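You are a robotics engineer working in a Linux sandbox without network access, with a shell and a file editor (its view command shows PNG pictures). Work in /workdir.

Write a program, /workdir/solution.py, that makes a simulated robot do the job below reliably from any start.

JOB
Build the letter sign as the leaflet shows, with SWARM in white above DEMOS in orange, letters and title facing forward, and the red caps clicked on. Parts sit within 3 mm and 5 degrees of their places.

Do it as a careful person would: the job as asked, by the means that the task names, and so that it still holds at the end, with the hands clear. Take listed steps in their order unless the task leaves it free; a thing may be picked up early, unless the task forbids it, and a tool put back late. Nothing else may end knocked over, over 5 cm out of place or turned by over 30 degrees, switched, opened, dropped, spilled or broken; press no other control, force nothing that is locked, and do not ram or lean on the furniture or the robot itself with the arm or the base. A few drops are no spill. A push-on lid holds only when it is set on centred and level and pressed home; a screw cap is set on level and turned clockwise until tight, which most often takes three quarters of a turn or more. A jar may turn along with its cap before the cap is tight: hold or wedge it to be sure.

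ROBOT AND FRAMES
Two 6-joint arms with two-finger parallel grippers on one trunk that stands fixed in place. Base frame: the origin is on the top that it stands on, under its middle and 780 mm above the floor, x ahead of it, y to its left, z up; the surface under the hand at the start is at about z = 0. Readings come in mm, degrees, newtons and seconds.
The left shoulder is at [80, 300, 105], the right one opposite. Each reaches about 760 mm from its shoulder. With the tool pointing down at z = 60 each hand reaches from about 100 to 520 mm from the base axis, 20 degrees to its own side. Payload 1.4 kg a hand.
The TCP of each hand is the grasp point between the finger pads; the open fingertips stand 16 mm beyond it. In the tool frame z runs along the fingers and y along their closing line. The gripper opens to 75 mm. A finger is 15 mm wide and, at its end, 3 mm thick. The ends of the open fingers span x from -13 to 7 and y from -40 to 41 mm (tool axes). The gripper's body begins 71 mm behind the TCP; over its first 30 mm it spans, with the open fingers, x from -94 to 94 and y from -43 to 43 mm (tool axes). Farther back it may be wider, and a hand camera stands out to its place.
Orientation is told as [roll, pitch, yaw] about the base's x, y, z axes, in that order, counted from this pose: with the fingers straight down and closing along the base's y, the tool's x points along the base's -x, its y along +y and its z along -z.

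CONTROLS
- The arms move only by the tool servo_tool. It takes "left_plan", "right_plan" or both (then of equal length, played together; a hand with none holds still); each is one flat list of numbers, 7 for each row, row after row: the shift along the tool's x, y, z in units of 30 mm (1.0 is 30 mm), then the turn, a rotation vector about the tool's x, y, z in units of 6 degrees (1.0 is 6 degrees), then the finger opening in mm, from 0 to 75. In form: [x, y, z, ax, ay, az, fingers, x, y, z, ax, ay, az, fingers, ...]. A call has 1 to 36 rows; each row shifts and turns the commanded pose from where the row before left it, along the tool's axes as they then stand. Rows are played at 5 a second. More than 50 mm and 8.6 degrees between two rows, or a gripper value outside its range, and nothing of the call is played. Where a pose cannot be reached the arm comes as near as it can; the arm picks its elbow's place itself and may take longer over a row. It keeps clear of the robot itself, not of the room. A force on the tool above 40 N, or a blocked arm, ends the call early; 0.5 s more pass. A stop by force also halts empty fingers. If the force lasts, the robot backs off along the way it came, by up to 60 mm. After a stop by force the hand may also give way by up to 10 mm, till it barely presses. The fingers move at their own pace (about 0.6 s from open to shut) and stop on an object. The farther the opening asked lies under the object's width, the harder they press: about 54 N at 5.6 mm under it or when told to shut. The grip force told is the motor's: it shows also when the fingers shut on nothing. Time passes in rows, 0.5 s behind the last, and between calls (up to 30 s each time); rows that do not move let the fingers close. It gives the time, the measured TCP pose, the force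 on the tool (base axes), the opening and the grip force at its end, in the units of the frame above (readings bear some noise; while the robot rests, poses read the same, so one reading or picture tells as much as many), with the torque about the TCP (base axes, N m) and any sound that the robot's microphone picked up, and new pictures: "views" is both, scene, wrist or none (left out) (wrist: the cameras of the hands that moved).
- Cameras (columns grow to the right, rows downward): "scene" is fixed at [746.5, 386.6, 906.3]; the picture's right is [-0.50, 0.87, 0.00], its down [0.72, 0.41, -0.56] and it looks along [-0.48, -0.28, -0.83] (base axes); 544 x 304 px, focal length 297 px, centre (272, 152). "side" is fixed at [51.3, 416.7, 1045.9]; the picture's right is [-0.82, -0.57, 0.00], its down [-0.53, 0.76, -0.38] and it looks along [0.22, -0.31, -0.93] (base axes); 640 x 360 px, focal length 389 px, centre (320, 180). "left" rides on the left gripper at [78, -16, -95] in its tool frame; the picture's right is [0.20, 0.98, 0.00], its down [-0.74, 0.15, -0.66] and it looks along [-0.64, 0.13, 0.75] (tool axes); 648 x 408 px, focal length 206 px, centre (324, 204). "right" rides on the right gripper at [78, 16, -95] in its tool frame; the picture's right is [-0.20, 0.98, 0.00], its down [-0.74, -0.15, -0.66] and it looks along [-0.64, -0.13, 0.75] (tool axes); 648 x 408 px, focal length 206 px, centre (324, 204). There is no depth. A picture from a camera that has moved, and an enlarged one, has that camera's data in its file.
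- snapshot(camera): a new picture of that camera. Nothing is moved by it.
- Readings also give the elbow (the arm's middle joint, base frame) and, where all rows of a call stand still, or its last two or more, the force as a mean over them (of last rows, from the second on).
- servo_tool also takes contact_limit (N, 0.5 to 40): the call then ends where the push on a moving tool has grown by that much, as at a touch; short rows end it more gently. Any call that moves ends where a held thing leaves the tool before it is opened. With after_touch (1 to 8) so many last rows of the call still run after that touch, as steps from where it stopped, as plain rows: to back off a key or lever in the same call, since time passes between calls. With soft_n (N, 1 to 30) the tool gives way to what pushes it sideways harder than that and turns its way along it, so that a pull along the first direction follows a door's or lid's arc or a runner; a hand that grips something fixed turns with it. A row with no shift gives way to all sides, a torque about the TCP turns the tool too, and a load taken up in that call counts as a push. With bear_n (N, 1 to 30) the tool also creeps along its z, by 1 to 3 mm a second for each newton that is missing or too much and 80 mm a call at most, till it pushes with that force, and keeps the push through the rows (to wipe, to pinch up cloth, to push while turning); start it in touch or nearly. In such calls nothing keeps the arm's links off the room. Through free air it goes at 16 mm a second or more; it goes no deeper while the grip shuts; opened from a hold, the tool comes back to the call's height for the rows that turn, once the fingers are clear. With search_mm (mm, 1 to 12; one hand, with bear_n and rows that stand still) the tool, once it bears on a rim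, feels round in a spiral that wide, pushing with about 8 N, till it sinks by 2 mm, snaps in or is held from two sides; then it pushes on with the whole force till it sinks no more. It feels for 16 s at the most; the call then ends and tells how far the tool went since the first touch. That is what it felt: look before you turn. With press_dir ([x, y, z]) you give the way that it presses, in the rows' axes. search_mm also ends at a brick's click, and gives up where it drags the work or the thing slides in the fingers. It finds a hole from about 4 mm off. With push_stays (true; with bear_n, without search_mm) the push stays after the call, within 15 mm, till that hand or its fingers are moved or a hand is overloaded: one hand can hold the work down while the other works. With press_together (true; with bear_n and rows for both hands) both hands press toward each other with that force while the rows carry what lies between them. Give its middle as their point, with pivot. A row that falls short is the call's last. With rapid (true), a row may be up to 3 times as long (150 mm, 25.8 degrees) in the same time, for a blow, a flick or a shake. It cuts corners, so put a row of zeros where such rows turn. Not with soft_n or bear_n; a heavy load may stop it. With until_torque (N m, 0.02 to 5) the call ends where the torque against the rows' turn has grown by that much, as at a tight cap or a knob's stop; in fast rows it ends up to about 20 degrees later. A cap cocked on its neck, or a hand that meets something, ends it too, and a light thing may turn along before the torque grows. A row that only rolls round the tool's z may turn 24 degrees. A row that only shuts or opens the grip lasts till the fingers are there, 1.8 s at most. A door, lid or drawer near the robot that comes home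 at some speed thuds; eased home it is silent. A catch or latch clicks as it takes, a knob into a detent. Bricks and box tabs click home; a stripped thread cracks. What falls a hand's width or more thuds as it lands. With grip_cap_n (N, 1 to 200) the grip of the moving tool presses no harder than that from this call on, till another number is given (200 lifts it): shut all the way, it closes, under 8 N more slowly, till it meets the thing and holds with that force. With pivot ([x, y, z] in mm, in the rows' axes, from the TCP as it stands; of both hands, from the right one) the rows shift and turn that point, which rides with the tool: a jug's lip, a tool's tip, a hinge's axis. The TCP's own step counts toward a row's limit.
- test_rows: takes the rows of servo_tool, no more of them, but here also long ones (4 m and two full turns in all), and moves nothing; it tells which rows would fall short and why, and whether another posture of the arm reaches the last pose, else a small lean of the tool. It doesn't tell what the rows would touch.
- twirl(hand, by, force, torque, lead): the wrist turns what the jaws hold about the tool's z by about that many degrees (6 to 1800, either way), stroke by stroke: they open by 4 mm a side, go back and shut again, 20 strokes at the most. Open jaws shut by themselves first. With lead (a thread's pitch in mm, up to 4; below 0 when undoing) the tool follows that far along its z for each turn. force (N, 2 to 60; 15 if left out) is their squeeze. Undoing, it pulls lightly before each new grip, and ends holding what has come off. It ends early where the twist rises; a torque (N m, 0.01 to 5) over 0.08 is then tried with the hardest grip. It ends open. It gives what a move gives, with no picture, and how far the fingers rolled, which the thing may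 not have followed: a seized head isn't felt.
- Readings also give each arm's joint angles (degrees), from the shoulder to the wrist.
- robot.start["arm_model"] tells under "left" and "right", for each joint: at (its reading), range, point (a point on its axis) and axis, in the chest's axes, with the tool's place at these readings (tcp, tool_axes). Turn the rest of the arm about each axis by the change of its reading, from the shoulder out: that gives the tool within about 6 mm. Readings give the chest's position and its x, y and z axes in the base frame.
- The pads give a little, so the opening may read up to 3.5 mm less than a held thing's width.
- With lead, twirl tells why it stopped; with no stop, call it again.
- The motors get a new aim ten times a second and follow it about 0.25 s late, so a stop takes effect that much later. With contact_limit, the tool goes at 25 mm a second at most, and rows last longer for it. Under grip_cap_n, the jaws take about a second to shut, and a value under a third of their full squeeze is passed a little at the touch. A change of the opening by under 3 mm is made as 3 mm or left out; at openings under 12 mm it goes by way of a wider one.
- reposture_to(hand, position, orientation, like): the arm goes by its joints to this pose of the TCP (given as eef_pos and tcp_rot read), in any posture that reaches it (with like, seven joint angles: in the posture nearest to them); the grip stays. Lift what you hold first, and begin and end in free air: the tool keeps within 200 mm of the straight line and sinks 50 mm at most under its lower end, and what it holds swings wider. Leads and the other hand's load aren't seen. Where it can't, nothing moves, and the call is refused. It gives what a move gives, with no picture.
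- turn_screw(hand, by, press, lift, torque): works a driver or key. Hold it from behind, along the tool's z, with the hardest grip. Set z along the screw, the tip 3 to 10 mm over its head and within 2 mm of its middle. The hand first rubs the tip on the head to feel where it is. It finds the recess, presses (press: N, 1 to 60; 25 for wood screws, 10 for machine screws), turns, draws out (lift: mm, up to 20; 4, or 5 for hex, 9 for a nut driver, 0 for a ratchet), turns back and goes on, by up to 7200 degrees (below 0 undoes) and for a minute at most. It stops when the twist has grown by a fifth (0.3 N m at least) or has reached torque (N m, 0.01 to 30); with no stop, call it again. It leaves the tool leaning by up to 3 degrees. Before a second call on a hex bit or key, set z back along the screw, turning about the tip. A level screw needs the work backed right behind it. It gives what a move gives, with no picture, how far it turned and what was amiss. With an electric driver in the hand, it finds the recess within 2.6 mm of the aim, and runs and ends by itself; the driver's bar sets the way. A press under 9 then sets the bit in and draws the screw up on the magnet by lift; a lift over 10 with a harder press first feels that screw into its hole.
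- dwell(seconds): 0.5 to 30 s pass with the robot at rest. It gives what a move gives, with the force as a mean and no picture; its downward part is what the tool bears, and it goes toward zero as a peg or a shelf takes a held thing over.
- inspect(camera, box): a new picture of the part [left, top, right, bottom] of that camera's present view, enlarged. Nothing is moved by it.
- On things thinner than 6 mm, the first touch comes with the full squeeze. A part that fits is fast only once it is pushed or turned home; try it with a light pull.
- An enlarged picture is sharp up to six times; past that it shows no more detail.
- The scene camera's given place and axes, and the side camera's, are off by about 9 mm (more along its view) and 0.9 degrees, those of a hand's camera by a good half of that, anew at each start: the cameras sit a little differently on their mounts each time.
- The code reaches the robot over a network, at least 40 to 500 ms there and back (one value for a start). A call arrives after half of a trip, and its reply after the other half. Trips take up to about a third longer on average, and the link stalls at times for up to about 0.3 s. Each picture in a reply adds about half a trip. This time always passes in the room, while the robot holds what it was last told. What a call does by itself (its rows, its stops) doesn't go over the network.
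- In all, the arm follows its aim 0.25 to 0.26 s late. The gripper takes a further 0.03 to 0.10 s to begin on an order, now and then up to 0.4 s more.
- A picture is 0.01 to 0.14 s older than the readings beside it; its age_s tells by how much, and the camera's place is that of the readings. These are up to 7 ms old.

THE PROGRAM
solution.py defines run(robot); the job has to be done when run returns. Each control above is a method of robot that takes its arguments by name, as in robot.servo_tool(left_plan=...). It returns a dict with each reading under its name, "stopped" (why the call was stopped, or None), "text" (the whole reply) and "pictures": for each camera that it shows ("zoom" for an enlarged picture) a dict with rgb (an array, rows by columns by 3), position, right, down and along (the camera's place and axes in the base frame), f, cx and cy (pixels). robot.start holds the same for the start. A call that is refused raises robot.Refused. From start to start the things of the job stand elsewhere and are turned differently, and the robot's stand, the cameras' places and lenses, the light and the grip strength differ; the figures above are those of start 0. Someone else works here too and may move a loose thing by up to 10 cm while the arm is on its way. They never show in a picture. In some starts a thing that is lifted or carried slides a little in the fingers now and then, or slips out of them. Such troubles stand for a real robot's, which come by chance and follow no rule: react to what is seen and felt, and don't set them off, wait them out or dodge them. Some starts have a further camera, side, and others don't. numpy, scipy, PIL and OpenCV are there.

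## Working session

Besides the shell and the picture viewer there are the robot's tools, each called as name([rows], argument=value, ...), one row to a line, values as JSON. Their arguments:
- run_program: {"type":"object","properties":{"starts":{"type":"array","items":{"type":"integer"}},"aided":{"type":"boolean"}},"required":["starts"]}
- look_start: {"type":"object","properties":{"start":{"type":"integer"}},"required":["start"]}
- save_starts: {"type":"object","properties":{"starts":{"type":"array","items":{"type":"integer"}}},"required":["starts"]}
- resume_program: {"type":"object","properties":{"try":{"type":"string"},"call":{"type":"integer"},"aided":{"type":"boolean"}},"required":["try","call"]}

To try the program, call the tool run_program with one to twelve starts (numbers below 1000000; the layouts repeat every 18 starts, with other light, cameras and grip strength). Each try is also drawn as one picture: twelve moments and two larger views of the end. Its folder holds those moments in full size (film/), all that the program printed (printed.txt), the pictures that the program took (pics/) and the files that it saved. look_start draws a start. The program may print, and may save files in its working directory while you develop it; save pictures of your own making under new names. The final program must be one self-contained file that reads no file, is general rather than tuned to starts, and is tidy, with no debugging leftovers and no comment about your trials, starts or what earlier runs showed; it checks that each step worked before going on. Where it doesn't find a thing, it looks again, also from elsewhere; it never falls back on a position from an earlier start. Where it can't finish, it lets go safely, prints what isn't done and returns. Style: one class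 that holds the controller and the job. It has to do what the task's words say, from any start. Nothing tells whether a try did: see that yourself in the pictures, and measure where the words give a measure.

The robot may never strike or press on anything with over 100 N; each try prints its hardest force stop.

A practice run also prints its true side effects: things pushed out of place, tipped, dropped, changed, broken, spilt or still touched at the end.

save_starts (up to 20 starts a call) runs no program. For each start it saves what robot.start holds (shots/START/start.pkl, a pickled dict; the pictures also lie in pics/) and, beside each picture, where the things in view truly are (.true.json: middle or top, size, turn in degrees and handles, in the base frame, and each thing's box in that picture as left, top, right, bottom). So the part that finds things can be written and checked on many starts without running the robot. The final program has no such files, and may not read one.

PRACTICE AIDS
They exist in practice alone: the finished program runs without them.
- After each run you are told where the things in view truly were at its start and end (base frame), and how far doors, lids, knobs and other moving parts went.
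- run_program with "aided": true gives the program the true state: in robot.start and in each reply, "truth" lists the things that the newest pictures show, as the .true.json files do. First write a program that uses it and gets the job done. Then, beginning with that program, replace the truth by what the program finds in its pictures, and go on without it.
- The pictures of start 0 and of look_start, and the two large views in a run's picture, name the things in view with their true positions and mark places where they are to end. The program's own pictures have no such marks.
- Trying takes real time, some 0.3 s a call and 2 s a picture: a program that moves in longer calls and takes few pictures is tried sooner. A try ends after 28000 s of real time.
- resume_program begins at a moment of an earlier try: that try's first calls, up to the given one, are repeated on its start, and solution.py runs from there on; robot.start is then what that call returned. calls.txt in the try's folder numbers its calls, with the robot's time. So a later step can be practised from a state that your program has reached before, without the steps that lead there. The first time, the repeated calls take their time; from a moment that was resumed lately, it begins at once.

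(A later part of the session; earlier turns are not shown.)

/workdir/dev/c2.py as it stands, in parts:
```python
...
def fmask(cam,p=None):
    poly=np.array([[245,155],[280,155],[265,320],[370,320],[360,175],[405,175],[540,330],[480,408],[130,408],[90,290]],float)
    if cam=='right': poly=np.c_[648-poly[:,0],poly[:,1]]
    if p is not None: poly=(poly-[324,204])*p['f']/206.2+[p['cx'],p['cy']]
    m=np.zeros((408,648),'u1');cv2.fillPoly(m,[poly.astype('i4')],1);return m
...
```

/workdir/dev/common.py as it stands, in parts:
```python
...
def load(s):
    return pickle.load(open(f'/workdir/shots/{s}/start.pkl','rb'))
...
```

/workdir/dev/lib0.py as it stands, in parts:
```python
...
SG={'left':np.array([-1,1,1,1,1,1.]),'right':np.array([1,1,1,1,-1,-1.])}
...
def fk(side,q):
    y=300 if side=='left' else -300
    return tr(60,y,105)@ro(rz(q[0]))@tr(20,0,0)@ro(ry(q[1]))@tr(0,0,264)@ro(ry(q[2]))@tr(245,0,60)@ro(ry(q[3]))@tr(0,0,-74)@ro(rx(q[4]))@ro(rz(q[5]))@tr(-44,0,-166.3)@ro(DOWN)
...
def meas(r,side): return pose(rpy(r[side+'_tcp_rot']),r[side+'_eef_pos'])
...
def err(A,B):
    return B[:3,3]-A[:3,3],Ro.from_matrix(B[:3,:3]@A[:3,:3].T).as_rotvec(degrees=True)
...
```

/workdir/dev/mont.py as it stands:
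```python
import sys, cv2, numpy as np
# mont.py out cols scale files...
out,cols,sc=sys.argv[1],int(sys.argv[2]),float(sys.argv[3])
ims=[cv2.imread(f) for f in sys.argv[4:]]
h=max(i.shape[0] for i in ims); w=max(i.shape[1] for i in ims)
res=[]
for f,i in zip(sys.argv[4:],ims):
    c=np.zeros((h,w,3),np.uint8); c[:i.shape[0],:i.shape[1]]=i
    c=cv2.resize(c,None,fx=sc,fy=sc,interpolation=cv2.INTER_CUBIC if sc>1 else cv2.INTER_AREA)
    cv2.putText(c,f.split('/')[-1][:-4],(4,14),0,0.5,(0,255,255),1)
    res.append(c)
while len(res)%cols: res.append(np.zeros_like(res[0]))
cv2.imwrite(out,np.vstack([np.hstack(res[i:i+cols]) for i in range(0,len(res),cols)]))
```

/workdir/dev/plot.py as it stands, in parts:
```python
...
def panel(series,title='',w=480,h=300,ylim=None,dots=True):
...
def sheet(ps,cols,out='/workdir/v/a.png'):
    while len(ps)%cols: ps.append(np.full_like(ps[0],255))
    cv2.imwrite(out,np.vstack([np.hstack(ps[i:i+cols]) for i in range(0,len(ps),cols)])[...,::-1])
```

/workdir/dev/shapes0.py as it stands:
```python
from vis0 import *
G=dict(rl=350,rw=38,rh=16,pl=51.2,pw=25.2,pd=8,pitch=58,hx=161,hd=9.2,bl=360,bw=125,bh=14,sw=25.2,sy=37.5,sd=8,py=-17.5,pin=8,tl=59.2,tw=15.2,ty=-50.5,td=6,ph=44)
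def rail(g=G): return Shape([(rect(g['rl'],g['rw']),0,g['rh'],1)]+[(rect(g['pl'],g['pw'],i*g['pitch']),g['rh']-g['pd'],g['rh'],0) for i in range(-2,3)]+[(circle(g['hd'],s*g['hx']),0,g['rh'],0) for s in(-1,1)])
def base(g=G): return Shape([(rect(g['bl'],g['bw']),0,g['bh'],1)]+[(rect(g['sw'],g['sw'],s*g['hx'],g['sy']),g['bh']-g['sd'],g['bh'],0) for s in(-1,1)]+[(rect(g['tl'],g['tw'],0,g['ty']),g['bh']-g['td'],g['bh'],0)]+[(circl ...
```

run_program(starts=[3,7], aided=true)

```text
start 3: the program ran to its end; ended at 197 s after 165 calls; force stops 0; side effects: none; picture: runs/008_start3/film.png
truly, at the start (base frame, mm): sign base middle [281.0, 82.0, 28.0], turned -90.0 degrees; title block middle [214.0, -131.0, 20.0], turned 25.0 degrees; letter rail middle [394.0, 82.0, 14.0], turned -90.0 degrees; letter rail middle [463.0, 82.0, 14.0], turned -90.0 degrees; square riser middle [457.0, -168.0, 55.0], turned -90.0 degrees; square riser middle [457.0, -243.0, 55.0], turned -90.0 degrees; sign letter s middle [254.0, -193.0, 32.0], turned -170.0 degrees; sign letter w middle [317.0, 412.0, 32.0], turned -90.0 degrees; sign letter a middle [340.0, -218.0, 32.0], turned -134.0 degrees; sign letter r middle [252.0, 327.0, 32.0], turned -90.0 degrees; sign letter m middle [382.0, 412.0, 32.0], turned -90.0 degrees; sign letter d middle [317.0, 327.0, 32.0], turned -90.0 degrees; sign letter e middle [252.0, -253.0, 32.0], turned -90.0 degrees; sign letter m middle [217.0, 401.0, 32.0], turned -137.0 degrees; sign letter o middle [401.0, -245.0, 32.0], turned -97.0 degrees; sign letter s middle [382.0, 327.0, 32.0], turned -90.0 degrees
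truly, at the end (base frame, mm): sign base middle [281.0, 82.0, 28.0], turned -90.0 degrees; title block middle [214.0, -131.0, 20.0], turned 25.0 degrees; letter rail middle [394.0, 82.0, 14.0], turned -90.0 degrees; letter rail middle [463.0, 82.0, 14.0], turned -90.0 degrees; square riser middle [457.0, -168.0, 55.0], turned -90.0 degrees; square riser middle [457.0, -243.0, 55.0], turned -90.0 degrees; sign letter s middle [254.0, -193.0, 32.0], turned -170.0 degrees; sign letter w middle [317.0, 412.0, 32.0], turned -90.0 degrees; sign letter a middle [340.0, -218.0, 32.0], turned -134.0 degrees; sign letter r middle [252.0, 327.0, 32.0], turned -90.0 degrees; sign letter m middle [382.0, 412.0, 32.0], turned -90.0 degrees; sign letter d middle [317.0, 327.0, 32.0], turned -90.0 degrees; sign letter e middle [252.0, -253.0, 32.0], turned -90.0 degrees; sign letter m middle [217.0, 401.0, 32.0], turned -137.0 degrees; sign letter o middle [401.0, -245.0, 32.0], turned -97.0 degrees; sign letter s middle [382.0, 327.0, 32.0], turned -90.0 degrees
stopped in row 5 (left hand): the force on the tool changed by as much as was asked; the commanded pose now lies on the row's line, as far along as the tool got time: 195.2
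left_eef_pos: [291.6, 101.3, 38.5]
left_tcp_rot: [0.0, -0.2, -79.7]
left_force: [-1.5, 1.3, 0.4]
left_moment: [0.0, 0.02, 0.0]
left_opening: 0.0
left_finger_force: 41.9
left_joint angles: [45.3, 17.6, 0.0, 104.1, 58.1, 89.9, -34.4]
left_elbow: [130.0, 229.0, 356.9]
right_eef_pos: [254.0,
[292.1, 101.1, 61.1] [-0.5, 0.6, -79.8]

start 7: the program ran to its end; ended at 180 s after 165 calls; force stops 0; side effects: none; picture: runs/008_start7/film.png
truly, at the start (base frame, mm): sign base middle [281.0, 82.0, 28.0], turned -90.0 degrees; title block middle [440.0, -204.0, 20.0], turned 7.0 degrees; letter rail middle [394.0, 82.0, 14.0], turned -90.0 degrees; letter rail middle [463.0, 82.0, 14.0], turned -90.0 degrees; square riser middle [457.0, -168.0, 55.0], turned -90.0 degrees; square riser middle [457.0, -243.0, 55.0], turned -90.0 degrees; sign letter s middle [367.0, -159.0, 32.0], turned -163.0 degrees; sign letter w middle [317.0, 412.0, 32.0], turned -90.0 degrees; sign letter a middle [309.0, -237.0, 32.0], turned 145.0 degrees; sign letter r middle [253.0, 313.0, 32.0], turned 32.0 degrees; sign letter m middle [375.0, 393.0, 32.0], turned -68.0 degrees; sign letter d middle [317.0, 327.0, 32.0], turned -90.0 degrees; sign letter e middle [232.0, -242.0, 32.0], turned 116.0 degrees; sign letter m middle [226.0, 377.0, 32.0], turned 35.0 degrees; sign letter o middle [390.0, -254.0, 32.0], turned 167.0 degrees; sign letter s middle [382.0, 327.0, 32.0], turned -90.0 degrees
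truly, at the end (base frame, mm): sign base middle [281.0, 82.0, 28.0], turned -90.0 degrees; title block middle [440.0, -204.0, 20.0], turned 7.0 degrees; letter rail middle [394.0, 82.0, 14.0], turned -90.0 degrees; letter rail middle [463.0, 82.0, 14.0], turned -90.0 degrees; square riser middle [457.0, -168.0, 55.0], turned -90.0 degrees; square riser middle [457.0, -243.0, 55.0], turned -90.0 degrees; sign letter s middle [367.0, -159.0, 32.0], turned -163.0 degrees; sign letter w middle [317.0, 412.0, 32.0], turned -90.0 degrees; sign letter a middle [309.0, -237.0, 32.0], turned 145.0 degrees; sign letter r middle [253.0, 313.0, 32.0], turned 32.0 degrees; sign letter m middle [375.0, 393.0, 32.0], turned -68.0 degrees; sign letter d middle [317.0, 327.0, 32.0], turned -90.0 degrees; sign letter e middle [232.0, -242.0, 32.0], turned 116.0 degrees; sign letter m middle [226.0, 377.0, 32.0], turned 35.0 degrees; sign letter o middle [390.0, -254.0, 32.0], turned 167.0 degrees; sign letter s middle [382.0, 327.0, 32.0], turned -90.0 degrees
stopped in row 5 (left hand): the force on the tool changed by as much as was asked; the commanded pose now lies on the row's line, as far along as the tool got time: 178.8
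left_eef_pos: [291.9, 102.4, 36.5]
left_tcp_rot: [0.6, 0.1, -79.7]
left_force: [-1.1, 1.2, 0.4]
left_moment: [-0.02, -0.03, 0.0]
left_opening: 0.0
left_finger_force: 39.4
left_joint angles: [45.4, 17.6, 0.0, 104.6, 57.5, 90.5, -34.4]
left_elbow: [129.9, 229.0, 356.9]
right_eef_pos: [250.
[290.4, 104.5, 59.5] [-0.1, 0.9, -79.9]
```

```bash
cd /workdir/dev; cat > a3.py <<'EOF'
from lib0 import *
from plot import *
L={n:pickle.load(open(f'../runs/008_start{n}/log.pkl','rb')) for n in(3,7)}
ps=[]
for j in range(6):
    ser=[]
    for mode in range(3):
        d=np.array([(l[4][s][j],(l[3][s]-l[2][s])[j]) for n in L for s in SG for l in L[n] if l[0]=='nudge%d'%mode])
        ser.append((np.abs(d[:,0]),d[:,1]*np.where(d[:,0]<0,-1,1),0))
        z=d[:,0]==0;e=(d[:,1]-d[:,0])*np.sign(d[:,0]);sm=~z&(np.abs(d[:,0])<.25)
        print('j%d m%d still %.2f  small %.2f+-%.2f  big %.2f+-%.2f'%(j+1,mode,d[z,1].std(),e[sm].mean(),e[sm].std(),e[~z&~sm].mean(),e[~z&~sm].std()))
    ps.append(panel(ser,'j%d'%(j+1),640,400))
sheet(ps,3)
s='left'
for n in L:
    for l in [l for l in L[n] if l[0]=='press'][3::2]:
        e=err(fk(s,l[1][s]),meas(l[5],s));print(n,l[4],e[0].round(1),e[1].round(1),(l[3][s]-l[1][s]).round(1),l[5]['left_force'],l[5].get('left_mean force'))
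EOF
python3 a3.py
```

```text
j1 m0 still 0.10  small 0.10+-0.09  big -0.01+-0.15
j1 m1 still 0.11  small 0.02+-0.14  big -0.08+-0.13
j1 m2 still 0.10  small -0.01+-0.14  big -0.10+-0.14
j2 m0 still 0.04  small 0.05+-0.13  big 0.00+-0.26
j2 m1 still 0.05  small 0.04+-0.17  big -0.15+-0.24
j2 m2 still 0.05  small 0.02+-0.15  big -0.07+-0.22
j3 m0 still 0.10  small 0.03+-0.16  big -0.12+-0.25
j3 m1 still 0.06  small 0.00+-0.19  big -0.17+-0.29
j3 m2 still 0.05  small 0.05+-0.17  big -0.08+-0.29
j4 m0 still 0.08  small 0.18+-0.18  big 0.15+-0.22
j4 m1 still 0.12  small 0.09+-0.18  big 0.01+-0.20
j4 m2 still 0.08  small 0.14+-0.20  big 0.09+-0.19
j5 m0 still 0.07  small 0.14+-0.12  big 0.06+-0.13
j5 m1 still 0.08  small 0.04+-0.13  big -0.07+-0.12
j5 m2 still 0.05  small 0.04+-0.11  big -0.02+-0.13
j6 m0 still 0.08  small 0.09+-0.16  big -0.08+-0.18
j6 m1 still 0.07  small 0.03+-0.12  big -0.04+-0.16
j6 m2 still 0.08  small 0.05+-0.11  big -0.13+-0.18
3 46 [-0.4 -0.   5. ] [-0.5 -0.1 -0. ] [ 0.2 -0.6 -0.5  0.8 -0.4 -0.2] [0.8, -0.5, 0.5] [-0.19, 0.18, 0.96]
3 38 [-0.4 -0.3  5. ] [-0.4 -0.1 -0. ] [ 0.1 -0.6 -0.4  0.8 -0.4 -0.2] [0.1, 0.0, 0.4] [-0.14, 0.23, 0.79]
3 30 [ 0.3 -0.1  7.2] [-0.5 -0.1 -0. ] [ 0.2 -0.7 -0.9  1.4 -0.4 -0.2] [0.0, -0.1, 6.4] [-0.11, 0.31, 6.66]
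3 22 [ 0.2 -0.3 14.9] [-0.5 -0.1 -0. ] [ 0.2 -1.4 -1.9  3.1 -0.4 -0.2] [-0.1, -0.1, 10.8] [0.93, 0.37, 10.68]
3 14 [ 0.  -0.4 22.6] [-0.5 -0.2 -0. ] [ 0.1 -2.3 -2.9  4.7 -0.4 -0.1] [1.3, 0.9, 17.7] [1.44, 0.34, 17.69]
3 14 [ 0.  -0.4 22.5] [-0.6 -0.3 -0. ] [ 0.1 -2.4 -2.7  4.6 -0.4 -0.1] [1.0, -1.1, 18.9] [1.18, 0.56, 16.87]
3 30 [ 0.  -0.4  7.2] [-0.6 -0.3 -0. ] [ 0.1 -1.  -0.6  1.1 -0.4 -0.1] [-0.7, 1.4, 5.4] [-0.46, 0.92, 5.44]
3 46 [-0.1 -0.4 -2.3] [-0.4  0.2  0. ] [ 0.1  0.2  0.3 -0.5 -0.4 -0.1] [-0.2, 1.5, 0.1] [-0.28, 0.55, -0.78]
3 58 [0.4 0.2 5.6] [-0.7 -0.3  0.7] [ 0.3 -0.8 -0.4  0.5 -0.2  0.4] [0.2, 1.4, 1.0] [0.02, -0.12, 0.64]
3 50 [0.2 0.2 6.5] [-0.6 -0.2  0.6] [ 0.2 -0.8 -0.6  0.8 -0.2  0.4] [-0.1, 0.1, 1.7] [0.06, 0.07, 0.98]
3 42 [ 0.5 -0.   6.1] [-0.6 -0.2  0.6] [ 0.2 -0.8 -0.5  0.8 -0.2  0.4] [0.8, -0.1, 0.5] [0.06, 0.41, 0.94]
3 34 [0.2 0.  5.8] [-0.5 -0.1  0.4] [ 0.2 -0.7 -0.6  0.8 -0.2  0.2] [0.6, 0.8, 0.9] [-0.02, -0.06, 0.87]
3 26 [ 0.4 -0.1 12.1] [-0.5 -0.2  0.5] [ 0.2 -1.2 -1.4  2.1 -0.2  0.3] [1.3, -0.5, 7.8] [0.74, -0.34, 7.85]
3 18 [ 0.4 -0.  19.5] [-0.6 -0.2  0.4] [ 0.2 -1.9 -2.4  3.7 -0.2  0.2] [0.8, -2.3, 14.3] [0.8, -1.77, 14.37]
3 10 [ 0.4  0.  27.1] [-0.7 -0.5  0.5] [ 0.1 -2.8 -2.9  4.9 -0.1  0.3] [0.1, -1.3, 17.1] [0.16, -1.41, 18.42]
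3 22 [ 0.5  0.2 15.6] [-0.7 -0.5  0.5] [ 0.2 -1.9 -1.4  2.4 -0.1  0.3] [-0.4, 0.1, 9.3] [-0.34, -0.26, 9.27]
3 38 [-0.3  1.1  0.9] [-0.5 -0.3  0.5] [ 0.2 -0.7  0.6 -0.4 -0.1  0.3] [-1.1, 1.5, 0.1] [-1.04, 1.24, -0.49]
3 54 [ 0.6  0.6 -2.9] [-0.   0.1  0.4] [ 0.2  0.2  0.4 -0.5 -0.1  0.2] [-0.7, 1.0, -0.8] [-0.18, -0.08, -0.72]
7 46 [1.1 0.2 4.4] [-0.1 -0.7 -0.4] [-0.1 -0.7 -0.4  0.4  0.2 -0.3] [-0.7, 0.0, 1.2] [0.38, 0.38, 0.84]
7 38 [0.2 0.7 3.8] [-0.  -0.6 -0.4] [-0.1 -0.8 -0.1  0.3  0.2 -0.3] [-0.2, 0.5, 0.1] [0.38, -0.21, 0.67]
7 30 [0.4 0.4 8.4] [-0.  -0.7 -0.4] [-0.1 -1.2 -0.7  1.3  0.2 -0.3] [0.2, 0.2, 5.8] [0.31, 0.03, 6.39]
7 22 [ 0.9  1.4 16.2] [-0.1 -0.7 -0.2] [ 0.2 -1.9 -1.8  3.1  0.2 -0.4] [0.9, 0.4, 14.0] [0.73, -0.12, 13.9]
7 14 [ 0.8  1.3 24. ] [-0.1 -0.6 -0.2] [ 0.2 -2.6 -2.9  4.9  0.2 -0.4] [-0.1, 1.8, 19.1] [0.63, 0.09, 19.44]
7 14 [ 0.7  1.  24. ] [-0.2 -0.8 -0.2] [ 0.1 -2.8 -2.7  4.7  0.1 -0.3] [0.6, 0.6, 19.1] [0.06, 0.43, 18.38]
7 30 [0.6 0.9 8.4] [-0.2 -0.8 -0.3] [ 0.1 -1.3 -0.6  1.1  0.1 -0.4] [-2.2, 1.1, 5.9] [-1.02, 0.74, 6.29]
7 46 [ 0.6  1.1 -1.6] [-0.  -0.3 -0.2] [ 0.1 -0.1  0.4 -0.6  0.1 -0.3] [-2.6, 1.3, -0.6] [-1.06, 0.1, -0.25]
7 58 [2.1 0.2 4.4] [-0.6 -0.6  0.7] [ 0.3 -0.7 -0.3  0.1  0.   0.4] [0.7, -0.8, 0.2] [0.32, -0.03, 0.55]
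7 50 [ 1.9 -0.   4.5] [-0.5 -0.5  0.7] [ 0.3 -0.5 -0.4  0.3 -0.   0.4] [-0.1, 0.3, 0.9] [0.36, 0.23, 0.78]
7 42 [ 1.6 -0.8  5. ] [-0.5 -0.5  0.5] [ 0.1 -0.6 -0.6  0.4 -0.   0.4] [0.0, -0.1, 0.8] [0.23, 0.19, 0.67]
7 34 [1.2 0.2 5.2] [-0.5 -0.5  0.5] [ 0.2 -0.8 -0.2  0.3 -0.   0.3] [1.0, 1.1, 1.2] [-0.06, 0.07, 1.07]
7 26 [ 1.5 -0.4 10.2] [-0.5 -0.5  0.5] [ 0.2 -1.1 -1.1  1.5 -0.   0.3] [0.1, -0.5, 6.0] [0.41, -1.09, 6.62]
7 18 [ 1.7 -0.1 17.9] [-0.5 -0.6  0.5] [ 0.2 -1.8 -2.1  3.1  0.   0.3] [0.1, -1.6, 12.1] [0.15, -1.93, 12.24]
7 10 [ 1.6  0.3 25.5] [-0.4 -1.   0.3] [ 0.  -2.7 -2.7  4.3  0.4  0.3] [0.0, -1.7, 16.5] [-0.92, -1.8, 17.37]
7 22 [ 1.7  0.4 14. ] [-0.4 -1.1  0.3] [ 0.  -1.8 -1.1  1.8  0.4  0.3] [-0.3, -0.8, 8.9] [-0.15, -0.2, 8.92]
7 38 [-0.8  1.8 -1. ] [ 0.  -0.6  0.2] [-0.1 -0.7  1.1 -0.9  0.4  0.3] [-0.5, 0.5, -0.2] [-0.62, 0.57, -0.23]
7 54 [-1.4  2.6 -6. ] [0.7 0.1 0.2] [-0.1  0.3  1.1 -0.8  0.4  0.3] [0.5, 0.3, -0.5] [-0.12, 0.08, -0.37]
```

View /workdir/v/a.png

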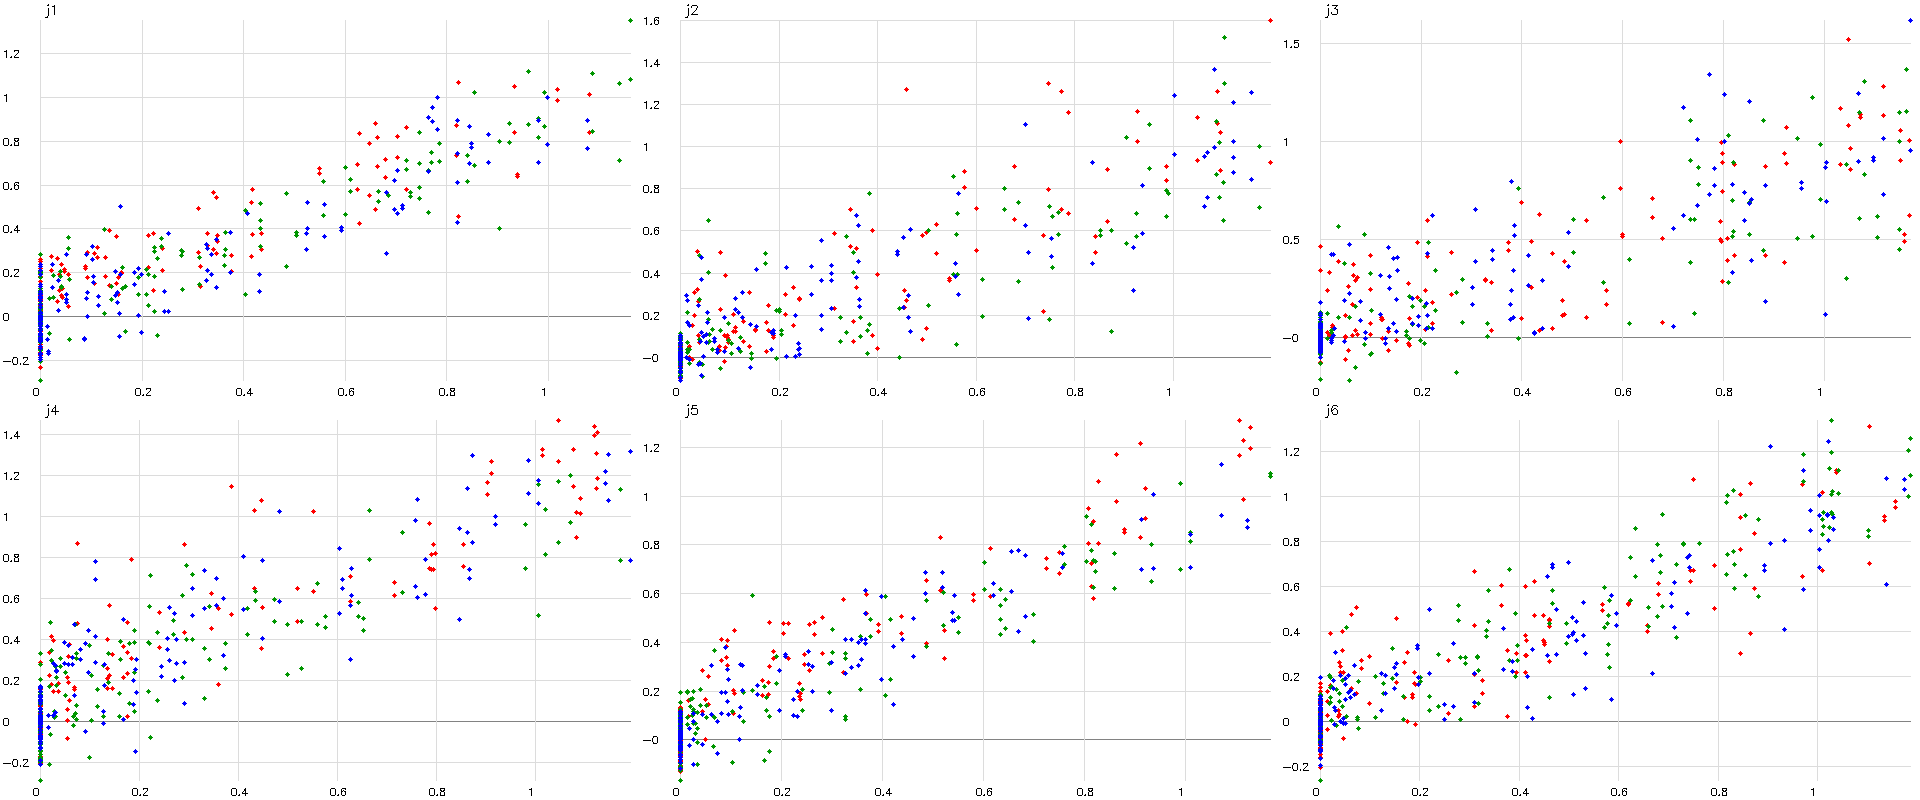

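```bash
cd /workdir/dev
cat > t1.py <<'EOF'
from shapes1 import *
from plot import *
from c2 import fmask
import itertools
S=pickle.load(open('s1.pkl','rb'))+[dict(d,tag='') for d in pickle.load(open('c2.pkl','rb'))[0] if 'up' in d]
sift=cv2.SIFT_create(1500,contrastThreshold=.015);bf=cv2.BFMatcher();ps=[]
for s in(2,13,14,3,10):
    F=[]
    for d in [d for d in S if d['s']==s and d['sc']>.36][::1]:
        p=pic(d['f']);g=cv2.resize(cv2.cvtColor(p['rgb'],cv2.COLOR_RGB2GRAY),None,fx=2,fy=2,interpolation=cv2.INTER_CUBIC)
        k,de=sift.detectAndCompute(g,cv2.resize(1-fmask(d['cam']),None,fx=2,fy=2));uv=np.array([a.pt for a in k])/2-.25
        r=np.c_[(uv-[323.5,203.5])/206.2,np.ones(len(uv))]@d['T'][:3,:3].T;F.append((d['T'][:3,3],r/np.linalg.norm(r,axis=1)[:,None],de))
    P=[]
    for (a,ra,da),(b,rb,db) in itertools.combinations(F,2):
        if not 50<np.linalg.norm(a-b)<260: continue
        m=[x for x,y in bf.knnMatch(da,db,k=2) if x.distance<.6*y.distance]
        if not m: continue
        u=ra[[x.queryIdx for x in m]];v=rb[[x.trainIdx for x in m]];n=np.cross(u,v);nn=(n*n).sum(1)
        t=(np.cross(b-a,v)*n).sum(1)/nn;gap=np.abs(n@(b-a))/np.sqrt(nn);X=a+t[:,None]*u
        P.append(X[(gap<1.2)&(nn>.04)&(t>50)&(t<600)])
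    P=np.vstack(P);P=P[(P[:,0]>400)&(P[:,0]<800)&(P[:,2]>-20)&(P[:,2]<250)&(abs(P[:,1])<650)]
    ps+=[panel([(P[:,0],P[:,2],0)],'%d x-z'%s),panel([(P[P[:,2]>lo][:,1],P[P[:,2]>lo][:,0],0) for lo in(-20,25,60) if (P[:,2]>lo).any()],'y-x')]
sheet(ps,4)
EOF
python3 t1.py; python3 mont.py ../v/b.png 3 1.15 $(for s in 5 6 9 11 12 15; do echo ../shots/$s/pics/*scene.png; done)
```

```text
(no output)
```

View /workdir/v/a.png

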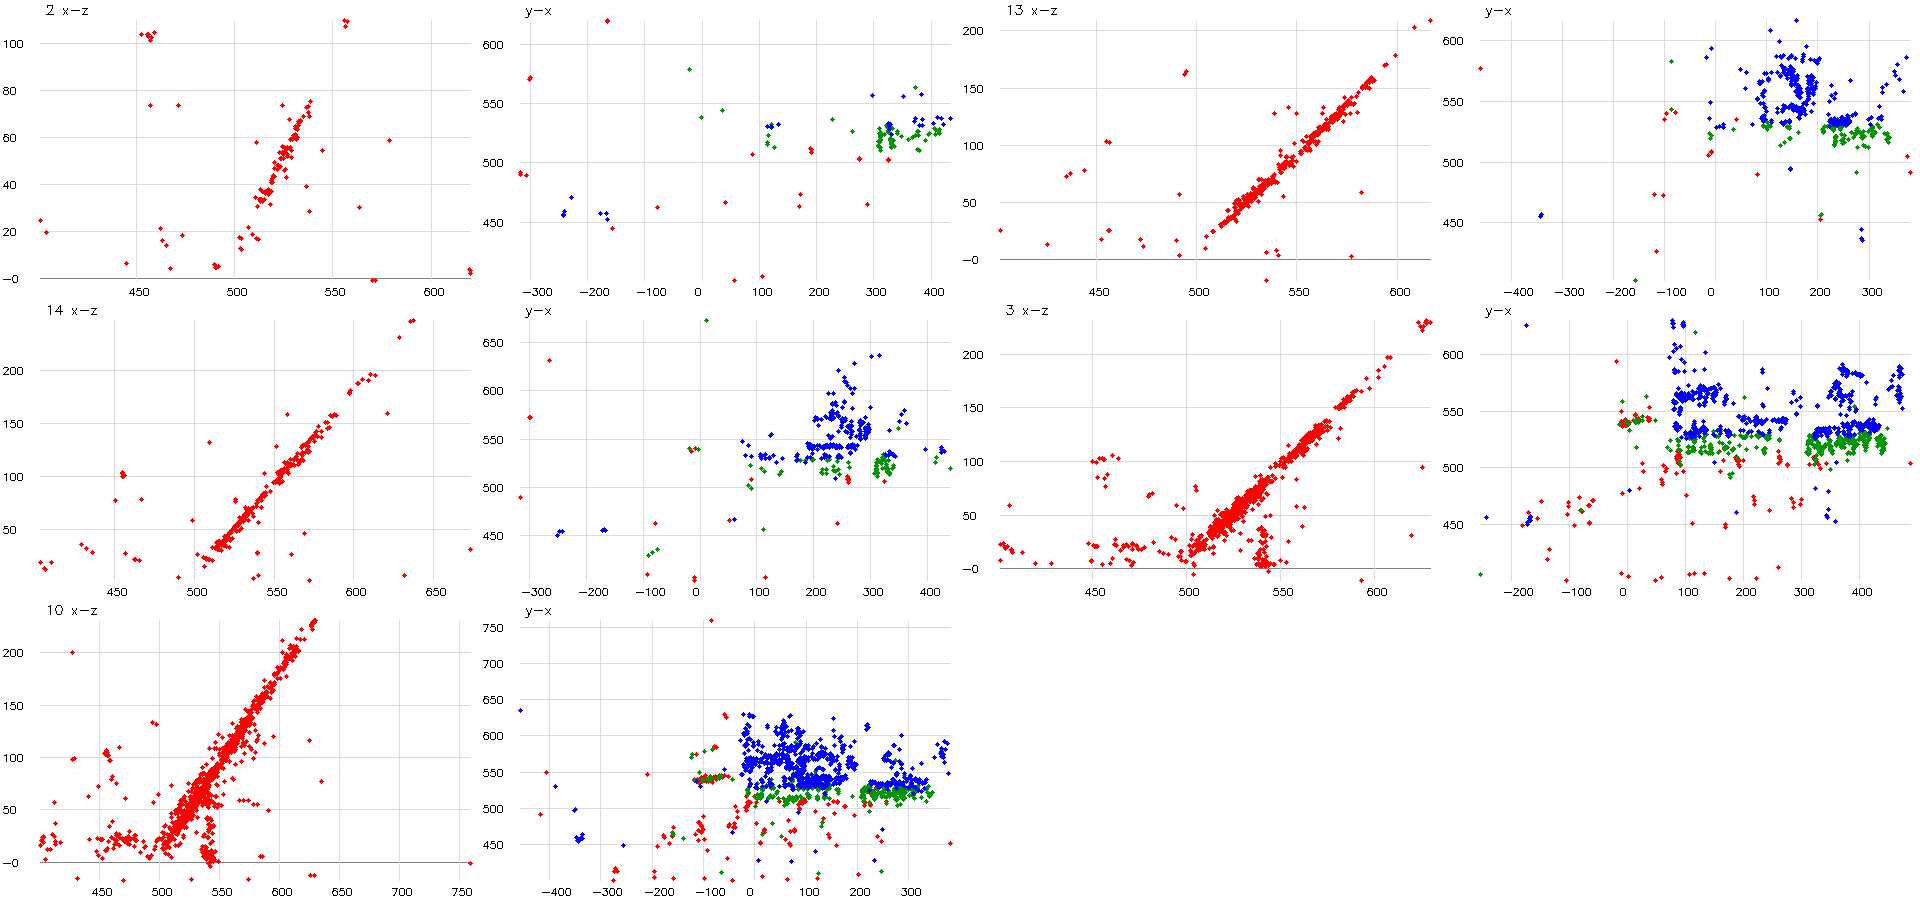

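View /workdir/v/b.png

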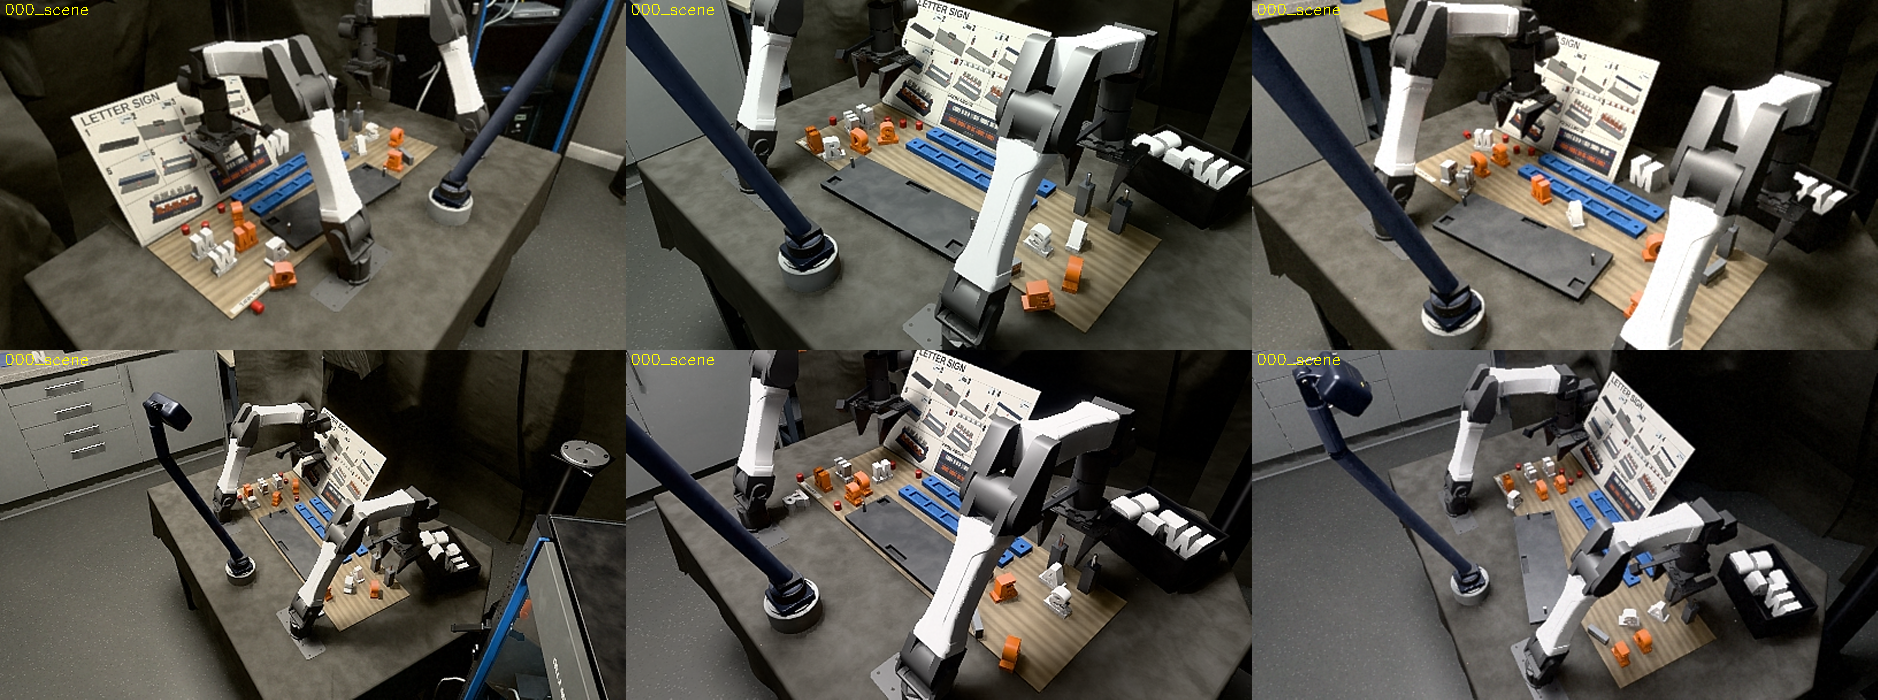

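```bash
mkdir -p /workdir/src; cd /workdir/src
cat > p1_geometry.py <<'EOF'
"""Builds the letter sign with two arms, guided by the cameras on their hands.

The hands first survey the table. The parts are recognised by their outlines, and the same pictures
calibrate the arms. Then the parts are moved in the leaflet's order. Each is measured before the grip,
in the hand and over its seat, and checked once it is let go.

Lengths are in mm, joint angles in degrees, poses are 4 x 4 matrices, and a twist is a small shift and
a small turn (radians) along a frame's own axes. A part's frame has its origin in the middle of its
underside, x in the reading direction, y to the back and z up.
"""
import itertools
from types import SimpleNamespace as Record

import cv2
import numpy as np
from scipy.spatial.transform import Rotation

SIDES = ("left", "right")
BOARD_TOP = 6.0
DEGREE = np.pi / 180


# ---------------------------------------------------------------- poses

def shift(x=0.0, y=0.0, z=0.0):
    pose = np.eye(4)
    pose[:3, 3] = x, y, z
    return pose


def turn(axis, degrees):
    """A turn about x (0), y (1) or z (2); an array of angles gives an array of poses."""
    angle = np.radians(degrees)
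    pose = np.zeros(np.shape(angle) + (4, 4))
    a, b = (axis + 1) % 3, (axis + 2) % 3
    pose[..., axis, axis] = pose[..., 3, 3] = 1
    pose[..., a, a] = pose[..., b, b] = np.cos(angle)
    pose[..., b, a] = np.sin(angle)
    pose[..., a, b] = -pose[..., b, a]
    return pose


def inverse(pose):
    return np.linalg.inv(pose)


def carry(pose, points):
    """Points of a frame as seen from outside it."""
    return np.asarray(points, float) @ np.swapaxes(pose[..., :3, :3], -1, -2) + (
        pose[:3, 3] if pose.ndim == 2 else pose[..., None, :3, 3])


def from_twist(twist):
    pose = shift(*twist[:3])
    pose[:3, :3] = cv2.Rodrigues(np.array(twist[3:], float))[0]
    return pose


def to_twist(pose):
    return np.r_[pose[:3, 3], Rotation.from_matrix(pose[:3, :3]).as_rotvec()]


def adjoint(pose):
    """Turns a twist of the frame at this pose into a twist of the outer frame."""
    x, y, z = pose[:3, 3]
    out = np.zeros((6, 6))
    out[:3, :3] = out[3:, 3:] = pose[:3, :3]
    out[:3, 3:] = np.array([[0, -z, y], [z, 0, -x], [-y, x, 0]]) @ pose[:3, :3]
    return out


def spread(pose, across, height, tilt, yaw):
    """The covariance of a frame's twist, from doubts told along the room's axes (mm and degrees)."""
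    into = np.kron(np.eye(2), pose[:3, :3].T)
    doubts = np.array([across, across, height, tilt * DEGREE, tilt * DEGREE, yaw * DEGREE])
    return into @ np.diag(doubts ** 2) @ into.T


def between(start, end, count):
    """Poses on the straight way to end, without start."""
    twist = to_twist(inverse(start) @ end)
    return np.array([start @ from_twist(twist * (i + 1) / count) for i in range(count)])


def tilt_of(pose):
    return np.degrees(np.arccos(np.clip(pose[2, 2], -1, 1)))


# ---------------------------------------------------------------- the arms

DOWN = np.diag([-1.0, 1, -1, 1])
SHOULDER = {"left": np.array([60.0, 300, 105]), "right": np.array([60.0, -300, 105])}
JOINT_SIGN = {"left": np.array([-1, 1, 1, 1, 1, 1]), "right": np.array([1, 1, 1, 1, -1, -1])}
JOINT_AXES = (2, 1, 1, 1, 0, 2)
LINKS = (shift(20), shift(z=264), shift(245, 0, 60), shift(z=-74), shift(), shift(-44, 0, -166.3) @ DOWN)
LOWEST = np.array([-148.0, -88, -88, -178, -88, -118])
HIGHEST = np.array([148.0, 118, 85, -2, 88, 118])


def joint_frames(side, joints):
    """The frames of the six joints and of the tool."""
    joints = np.asarray(joints, float)
    frame, frames = shift(*SHOULDER[side]), []
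    for i, (axis, link) in enumerate(zip(JOINT_AXES, LINKS)):
        frames.append(frame @ turn(axis, joints[..., i]))
        frame = frames[-1] @ link
    return frames + [frame]


def forward(side, joints):
    return joint_frames(side, joints)[-1]


def backward(side, tool):
    """The elbow-up joint angles for tool poses; NaN where they are out of reach."""
    wrist = tool[..., :3, 3] + tool[..., :3, :3] @ [-44, 0, -166.3] - SHOULDER[side]
    swing = np.degrees(np.arctan2(wrist[..., 1], wrist[..., 0]))
    hand = turn(2, -swing) @ tool @ DOWN
    pitch = np.arctan2(hand[..., 0, 2], hand[..., 2, 2])
    out = np.hypot(wrist[..., 0], wrist[..., 1]) - 20 + 74 * np.sin(pitch)
    up = wrist[..., 2] + 74 * np.cos(pitch)
    upper, fore = 264, np.hypot(245, 60)
    cosine = (out ** 2 + up ** 2 - upper ** 2 - fore ** 2) / (2 * upper * fore)
    bend = np.arccos(np.where(abs(cosine) < 1, cosine, np.nan))
    lift = np.arctan2(out, up) - np.arctan2(fore * np.sin(bend), upper + fore * np.cos(bend))
    elbow = bend - np.arctan2(245, 60)
    roll = -np.arcsin(np.clip(hand[..., 1, 2], -1, 1))
    twirl = np.arctan2(hand[..., 1, 0], hand[..., 1, 1])
    return np.degrees(np.stack([swing * DEGREE, lift, elbow, pitch - lift - elbow, roll, twirl], -1))


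def joint_room(joints):
    """Degrees left to the nearest limit; a nearly stretched elbow counts as one."""
    room = np.minimum(joints - LOWEST, HIGHEST - joints).min(-1)
    return np.nan_to_num(np.minimum(room, joints[..., 2] + 62), nan=-90)


def tool_jacobian(side, joints):
    """The tool's twist for one radian of each joint."""
    frames = joint_frames(side, joints)
    back = inverse(frames[-1])
    return np.stack([adjoint(back @ frame)[:, 3 + axis] for frame, axis in zip(frames, JOINT_AXES)], 1)


def read_tool(reply, side):
    pose = shift(*reply[side + "_eef_pos"])
    pose[:3, :3] = Rotation.from_euler("xyz", reply[side + "_tcp_rot"], degrees=True).as_matrix()
    return pose @ DOWN


def read_joints(reply, side):
    """The joint angles; the two rounded readings of them are averaged."""
    told = np.array(reply[side + "_joint angles"])[[0, 1, 3, 4, 5, 6]] - [0, 0, 90, 90, 90, 0]
    told = told * JOINT_SIGN[side]
    solved = backward(side, read_tool(reply, side))
    return (told + solved) / 2 if np.abs(told - solved).max() < 0.5 else told


EOF
cat > ../dev/v1.py <<'EOF'
import sys;sys.path.insert(0,'/workdir/src')
from p1_geometry import *
np.set_printoptions(precision=0,suppress=True,linewidth=150)
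rng=np.random.default_rng(0)
M={'left':from_twist(np.r_[78,-16.1,-94.4,np.radians([-34.35,-28,74.7])]),'right':from_twist(np.r_[78,16.1,-95.8,np.radians([-29.5,-36.3,96.8])])}
gx,gy=np.meshgrid(np.arange(140,490,35),np.arange(-430,620,35));G=np.c_[gx.ravel(),gy.ravel(),0*gx.ravel()+25]
W=np.where(G[:,0]<190,.4,1)*np.where((G[:,1]<-350)|(G[:,1]>530),.5,1)
body=np.array([[0,40,16],[0,-40,16],[-94,60,-52],[-94,-60,-52],[10,60,-52],[10,-60,-52],[95,20,-85],[95,-20,-85.]])
C={}
for s in SIDES:
    q=rng.uniform([-100,-45,-55,-70,-60,-112],[100,45,60,-8,60,112],(400000,6));T=forward(s,q);B=carry(T,body);cam=T@M[s]
    sg=1 if s=='left' else -1
    ok=(B[...,2]>np.maximum(150,(B[...,0]-400)*1.73)).all(1)&(B[...,0]>110).all(1)&(cam[:,2,3]<330)&(T[:,1,3]*sg>-40)&(np.hypot(T[:,0,3]-60,T[:,1,3]-300*sg)>210)&(np.hypot(cam[:,0,3]-60,cam[:,1,3]-300*sg)>180)&(T[:,2,2]<-.6)
    q=q[ok][:12000];cam=cam[ok][:12000];P=carry(inverse(cam),G);u=P[...,0]/P[...,2]*206;v=P[...,1]/P[...,2]*206
    vis=(P[...,2]>0)&(abs(u)<295)&(v>-180)&(v<np.where(abs(u)<110,-15,(abs(u)-110)*.7-15))&(v<70)
    d=cam[:,None,:3,3]-G;dist=np.linalg.norm(d,axis=2);el=np.degrees(np.arcsin(d[...,2]/dist));az=np.arctan2(d[...,1],d[...,0])
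    val=vis*np.clip(206/np.sqrt(P[...,2].clip(1)*dist),0,.95)**2*np.clip((el-22)/15,0,1)*np.clip((95-el)/25,0,1)
    C[s]=(q,np.stack([val*np.maximum(np.cos(az-a),0)**2 for a in np.arange(6)*np.pi/3],-1).astype('f4'));print(s,ok.sum())
def score(A): return ((A/(A+.5)).sum(-1)**.7*W).sum(-1)
N=8;sel={s:[] for s in SIDES};acc=np.zeros((len(G),6),'f4')
for rep in range(3):
    for i in range(N):
        for s in SIDES:
            if rep: acc-=C[s][1][sel[s][i]];acc=acc.clip(0)
            k=int(score(acc+C[s][1]).argmax());acc+=C[s][1][k]
            if rep: sel[s][i]=k
            else: sel[s].append(k)
    print(score(acc))
for s in SIDES:
    q=C[s][0][sel[s]];q=q[np.argsort(q[:,0])]
    for a in q: print(s,a,forward(s,a)[:3,3],(forward(s,a)@M[s])[:3,3],(forward(s,a)@M[s])[:3,:3]@[0,-35,94])
print((acc.sum(1)*10).reshape(gx.shape).T[:,::2])
EOF
cd ../dev; time python3 v1.py
```

```text
left 11686
right 11521
510.1907827787101
516.6850976571441
517.475418381393
left [-73. -15.  31. -11.  43. -93.] [254. 157. 184.] [247. 157. 308.] [ 36.  13. -93.]
left [-43.  -9.  11. -11.   7.  56.] [223. 125. 172.] [134.  92. 251.] [ 50.  14. -86.]
left [ -41.   24.  -27.  -15.  -10. -110.] [413.   8. 187.] [465.  87. 266.] [-18. -52. -84.]
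left [ -21.   10.   -8.  -11.  -10. -111.] [407. 180. 178.] [440. 267. 259.] [-10. -50. -86.]
left [ 14.  18. -18.  -9.  28. 112.] [438. 437. 179.] [498. 345. 237.] [-26.  66. -71.]
left [ 46.  -7.  -2.  -9.  -4. -81.] [238. 530. 228.] [142. 548. 305.] [ 55.   1. -84.]
left [ 51. -20.  33. -16. -33.  94.] [282. 371. 167.] [302. 376. 288.] [ 14. -19. -98.]
left [ 70.  15. -10. -10. -26. 107.] [291. 607. 196.] [321. 625. 314.] [  9. -11. -99.]
right [-35. -20.  15. -10.  15.  76.] [ 243. -425.  196.] [ 146. -473.  258.] [ 61.  24. -75.]
right [ -5.   5.  -4. -11.  18. 109.] [ 404. -316.  187.] [ 394. -421.  254.] [ 14.  62. -78.]
right [ 20.  -2.  -2. -11.  -1.  26.] [ 327. -226.  201.] [ 240. -278.  274.] [ 51.  26. -82.]
right [ 33.  10. -10. -15.  17. 107.] [380. -78. 189.] [ 428. -171.  257.] [-19.  61. -77.]
right [ 53.   7. -10.  -9.  -2. -35.] [227. -42. 192.] [136. -63. 274.] [ 48.  16. -87.]
right [ 59.  18. -18.  -8.   1. 104.] [295.  16. 178.] [360. -33. 272.] [-26.  28. -93.]
right [ 63.  -6.  20. -20. -31. 109.] [ 296. -106.  178.] [ 310. -118.  301.] [ 20.  -2. -98.]
right [ 84.  12.  -2. -10. -35. 100.] [223.  18. 191.] [233.  17. 315.] [ 25.  -3. -97.]
[[ 5. 10. 25. 27. 23. 15.  3.  5. 12. 19. 26. 21. 25.  5.  0.]
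 [ 6. 24. 31. 28. 25. 17. 30. 29. 33. 35. 31. 36. 29. 17.  5.]
 [ 6. 23. 30. 40. 45. 38. 36. 48. 39. 40. 39. 36. 29. 17. 13.]
 [18. 35. 39. 28. 53. 48. 51. 51. 54. 45. 53. 40. 30. 15. 14.]
 [16. 34. 37. 59. 62. 58. 57. 57. 60. 55. 57. 48. 36. 27. 19.]
 [15. 38. 36. 49. 61. 62. 55. 57. 70. 60. 55. 44. 38. 26. 22.]
 [14. 22. 45. 45. 60. 55. 62. 77. 78. 54. 51. 44. 36. 35. 30.]
 [ 6. 30. 42. 46. 46. 56. 55. 67. 74. 53. 38. 45. 40. 35. 27.]
 [ 7. 16. 35. 37. 33. 50. 50. 47. 43. 42. 37. 30. 36. 31. 28.]
 [14. 14. 22. 19. 31. 29. 42. 26. 26. 42. 27. 23. 31. 28. 27.]]
real	0m10.658s
user	0m8.130s
sys	0m2.548s
```

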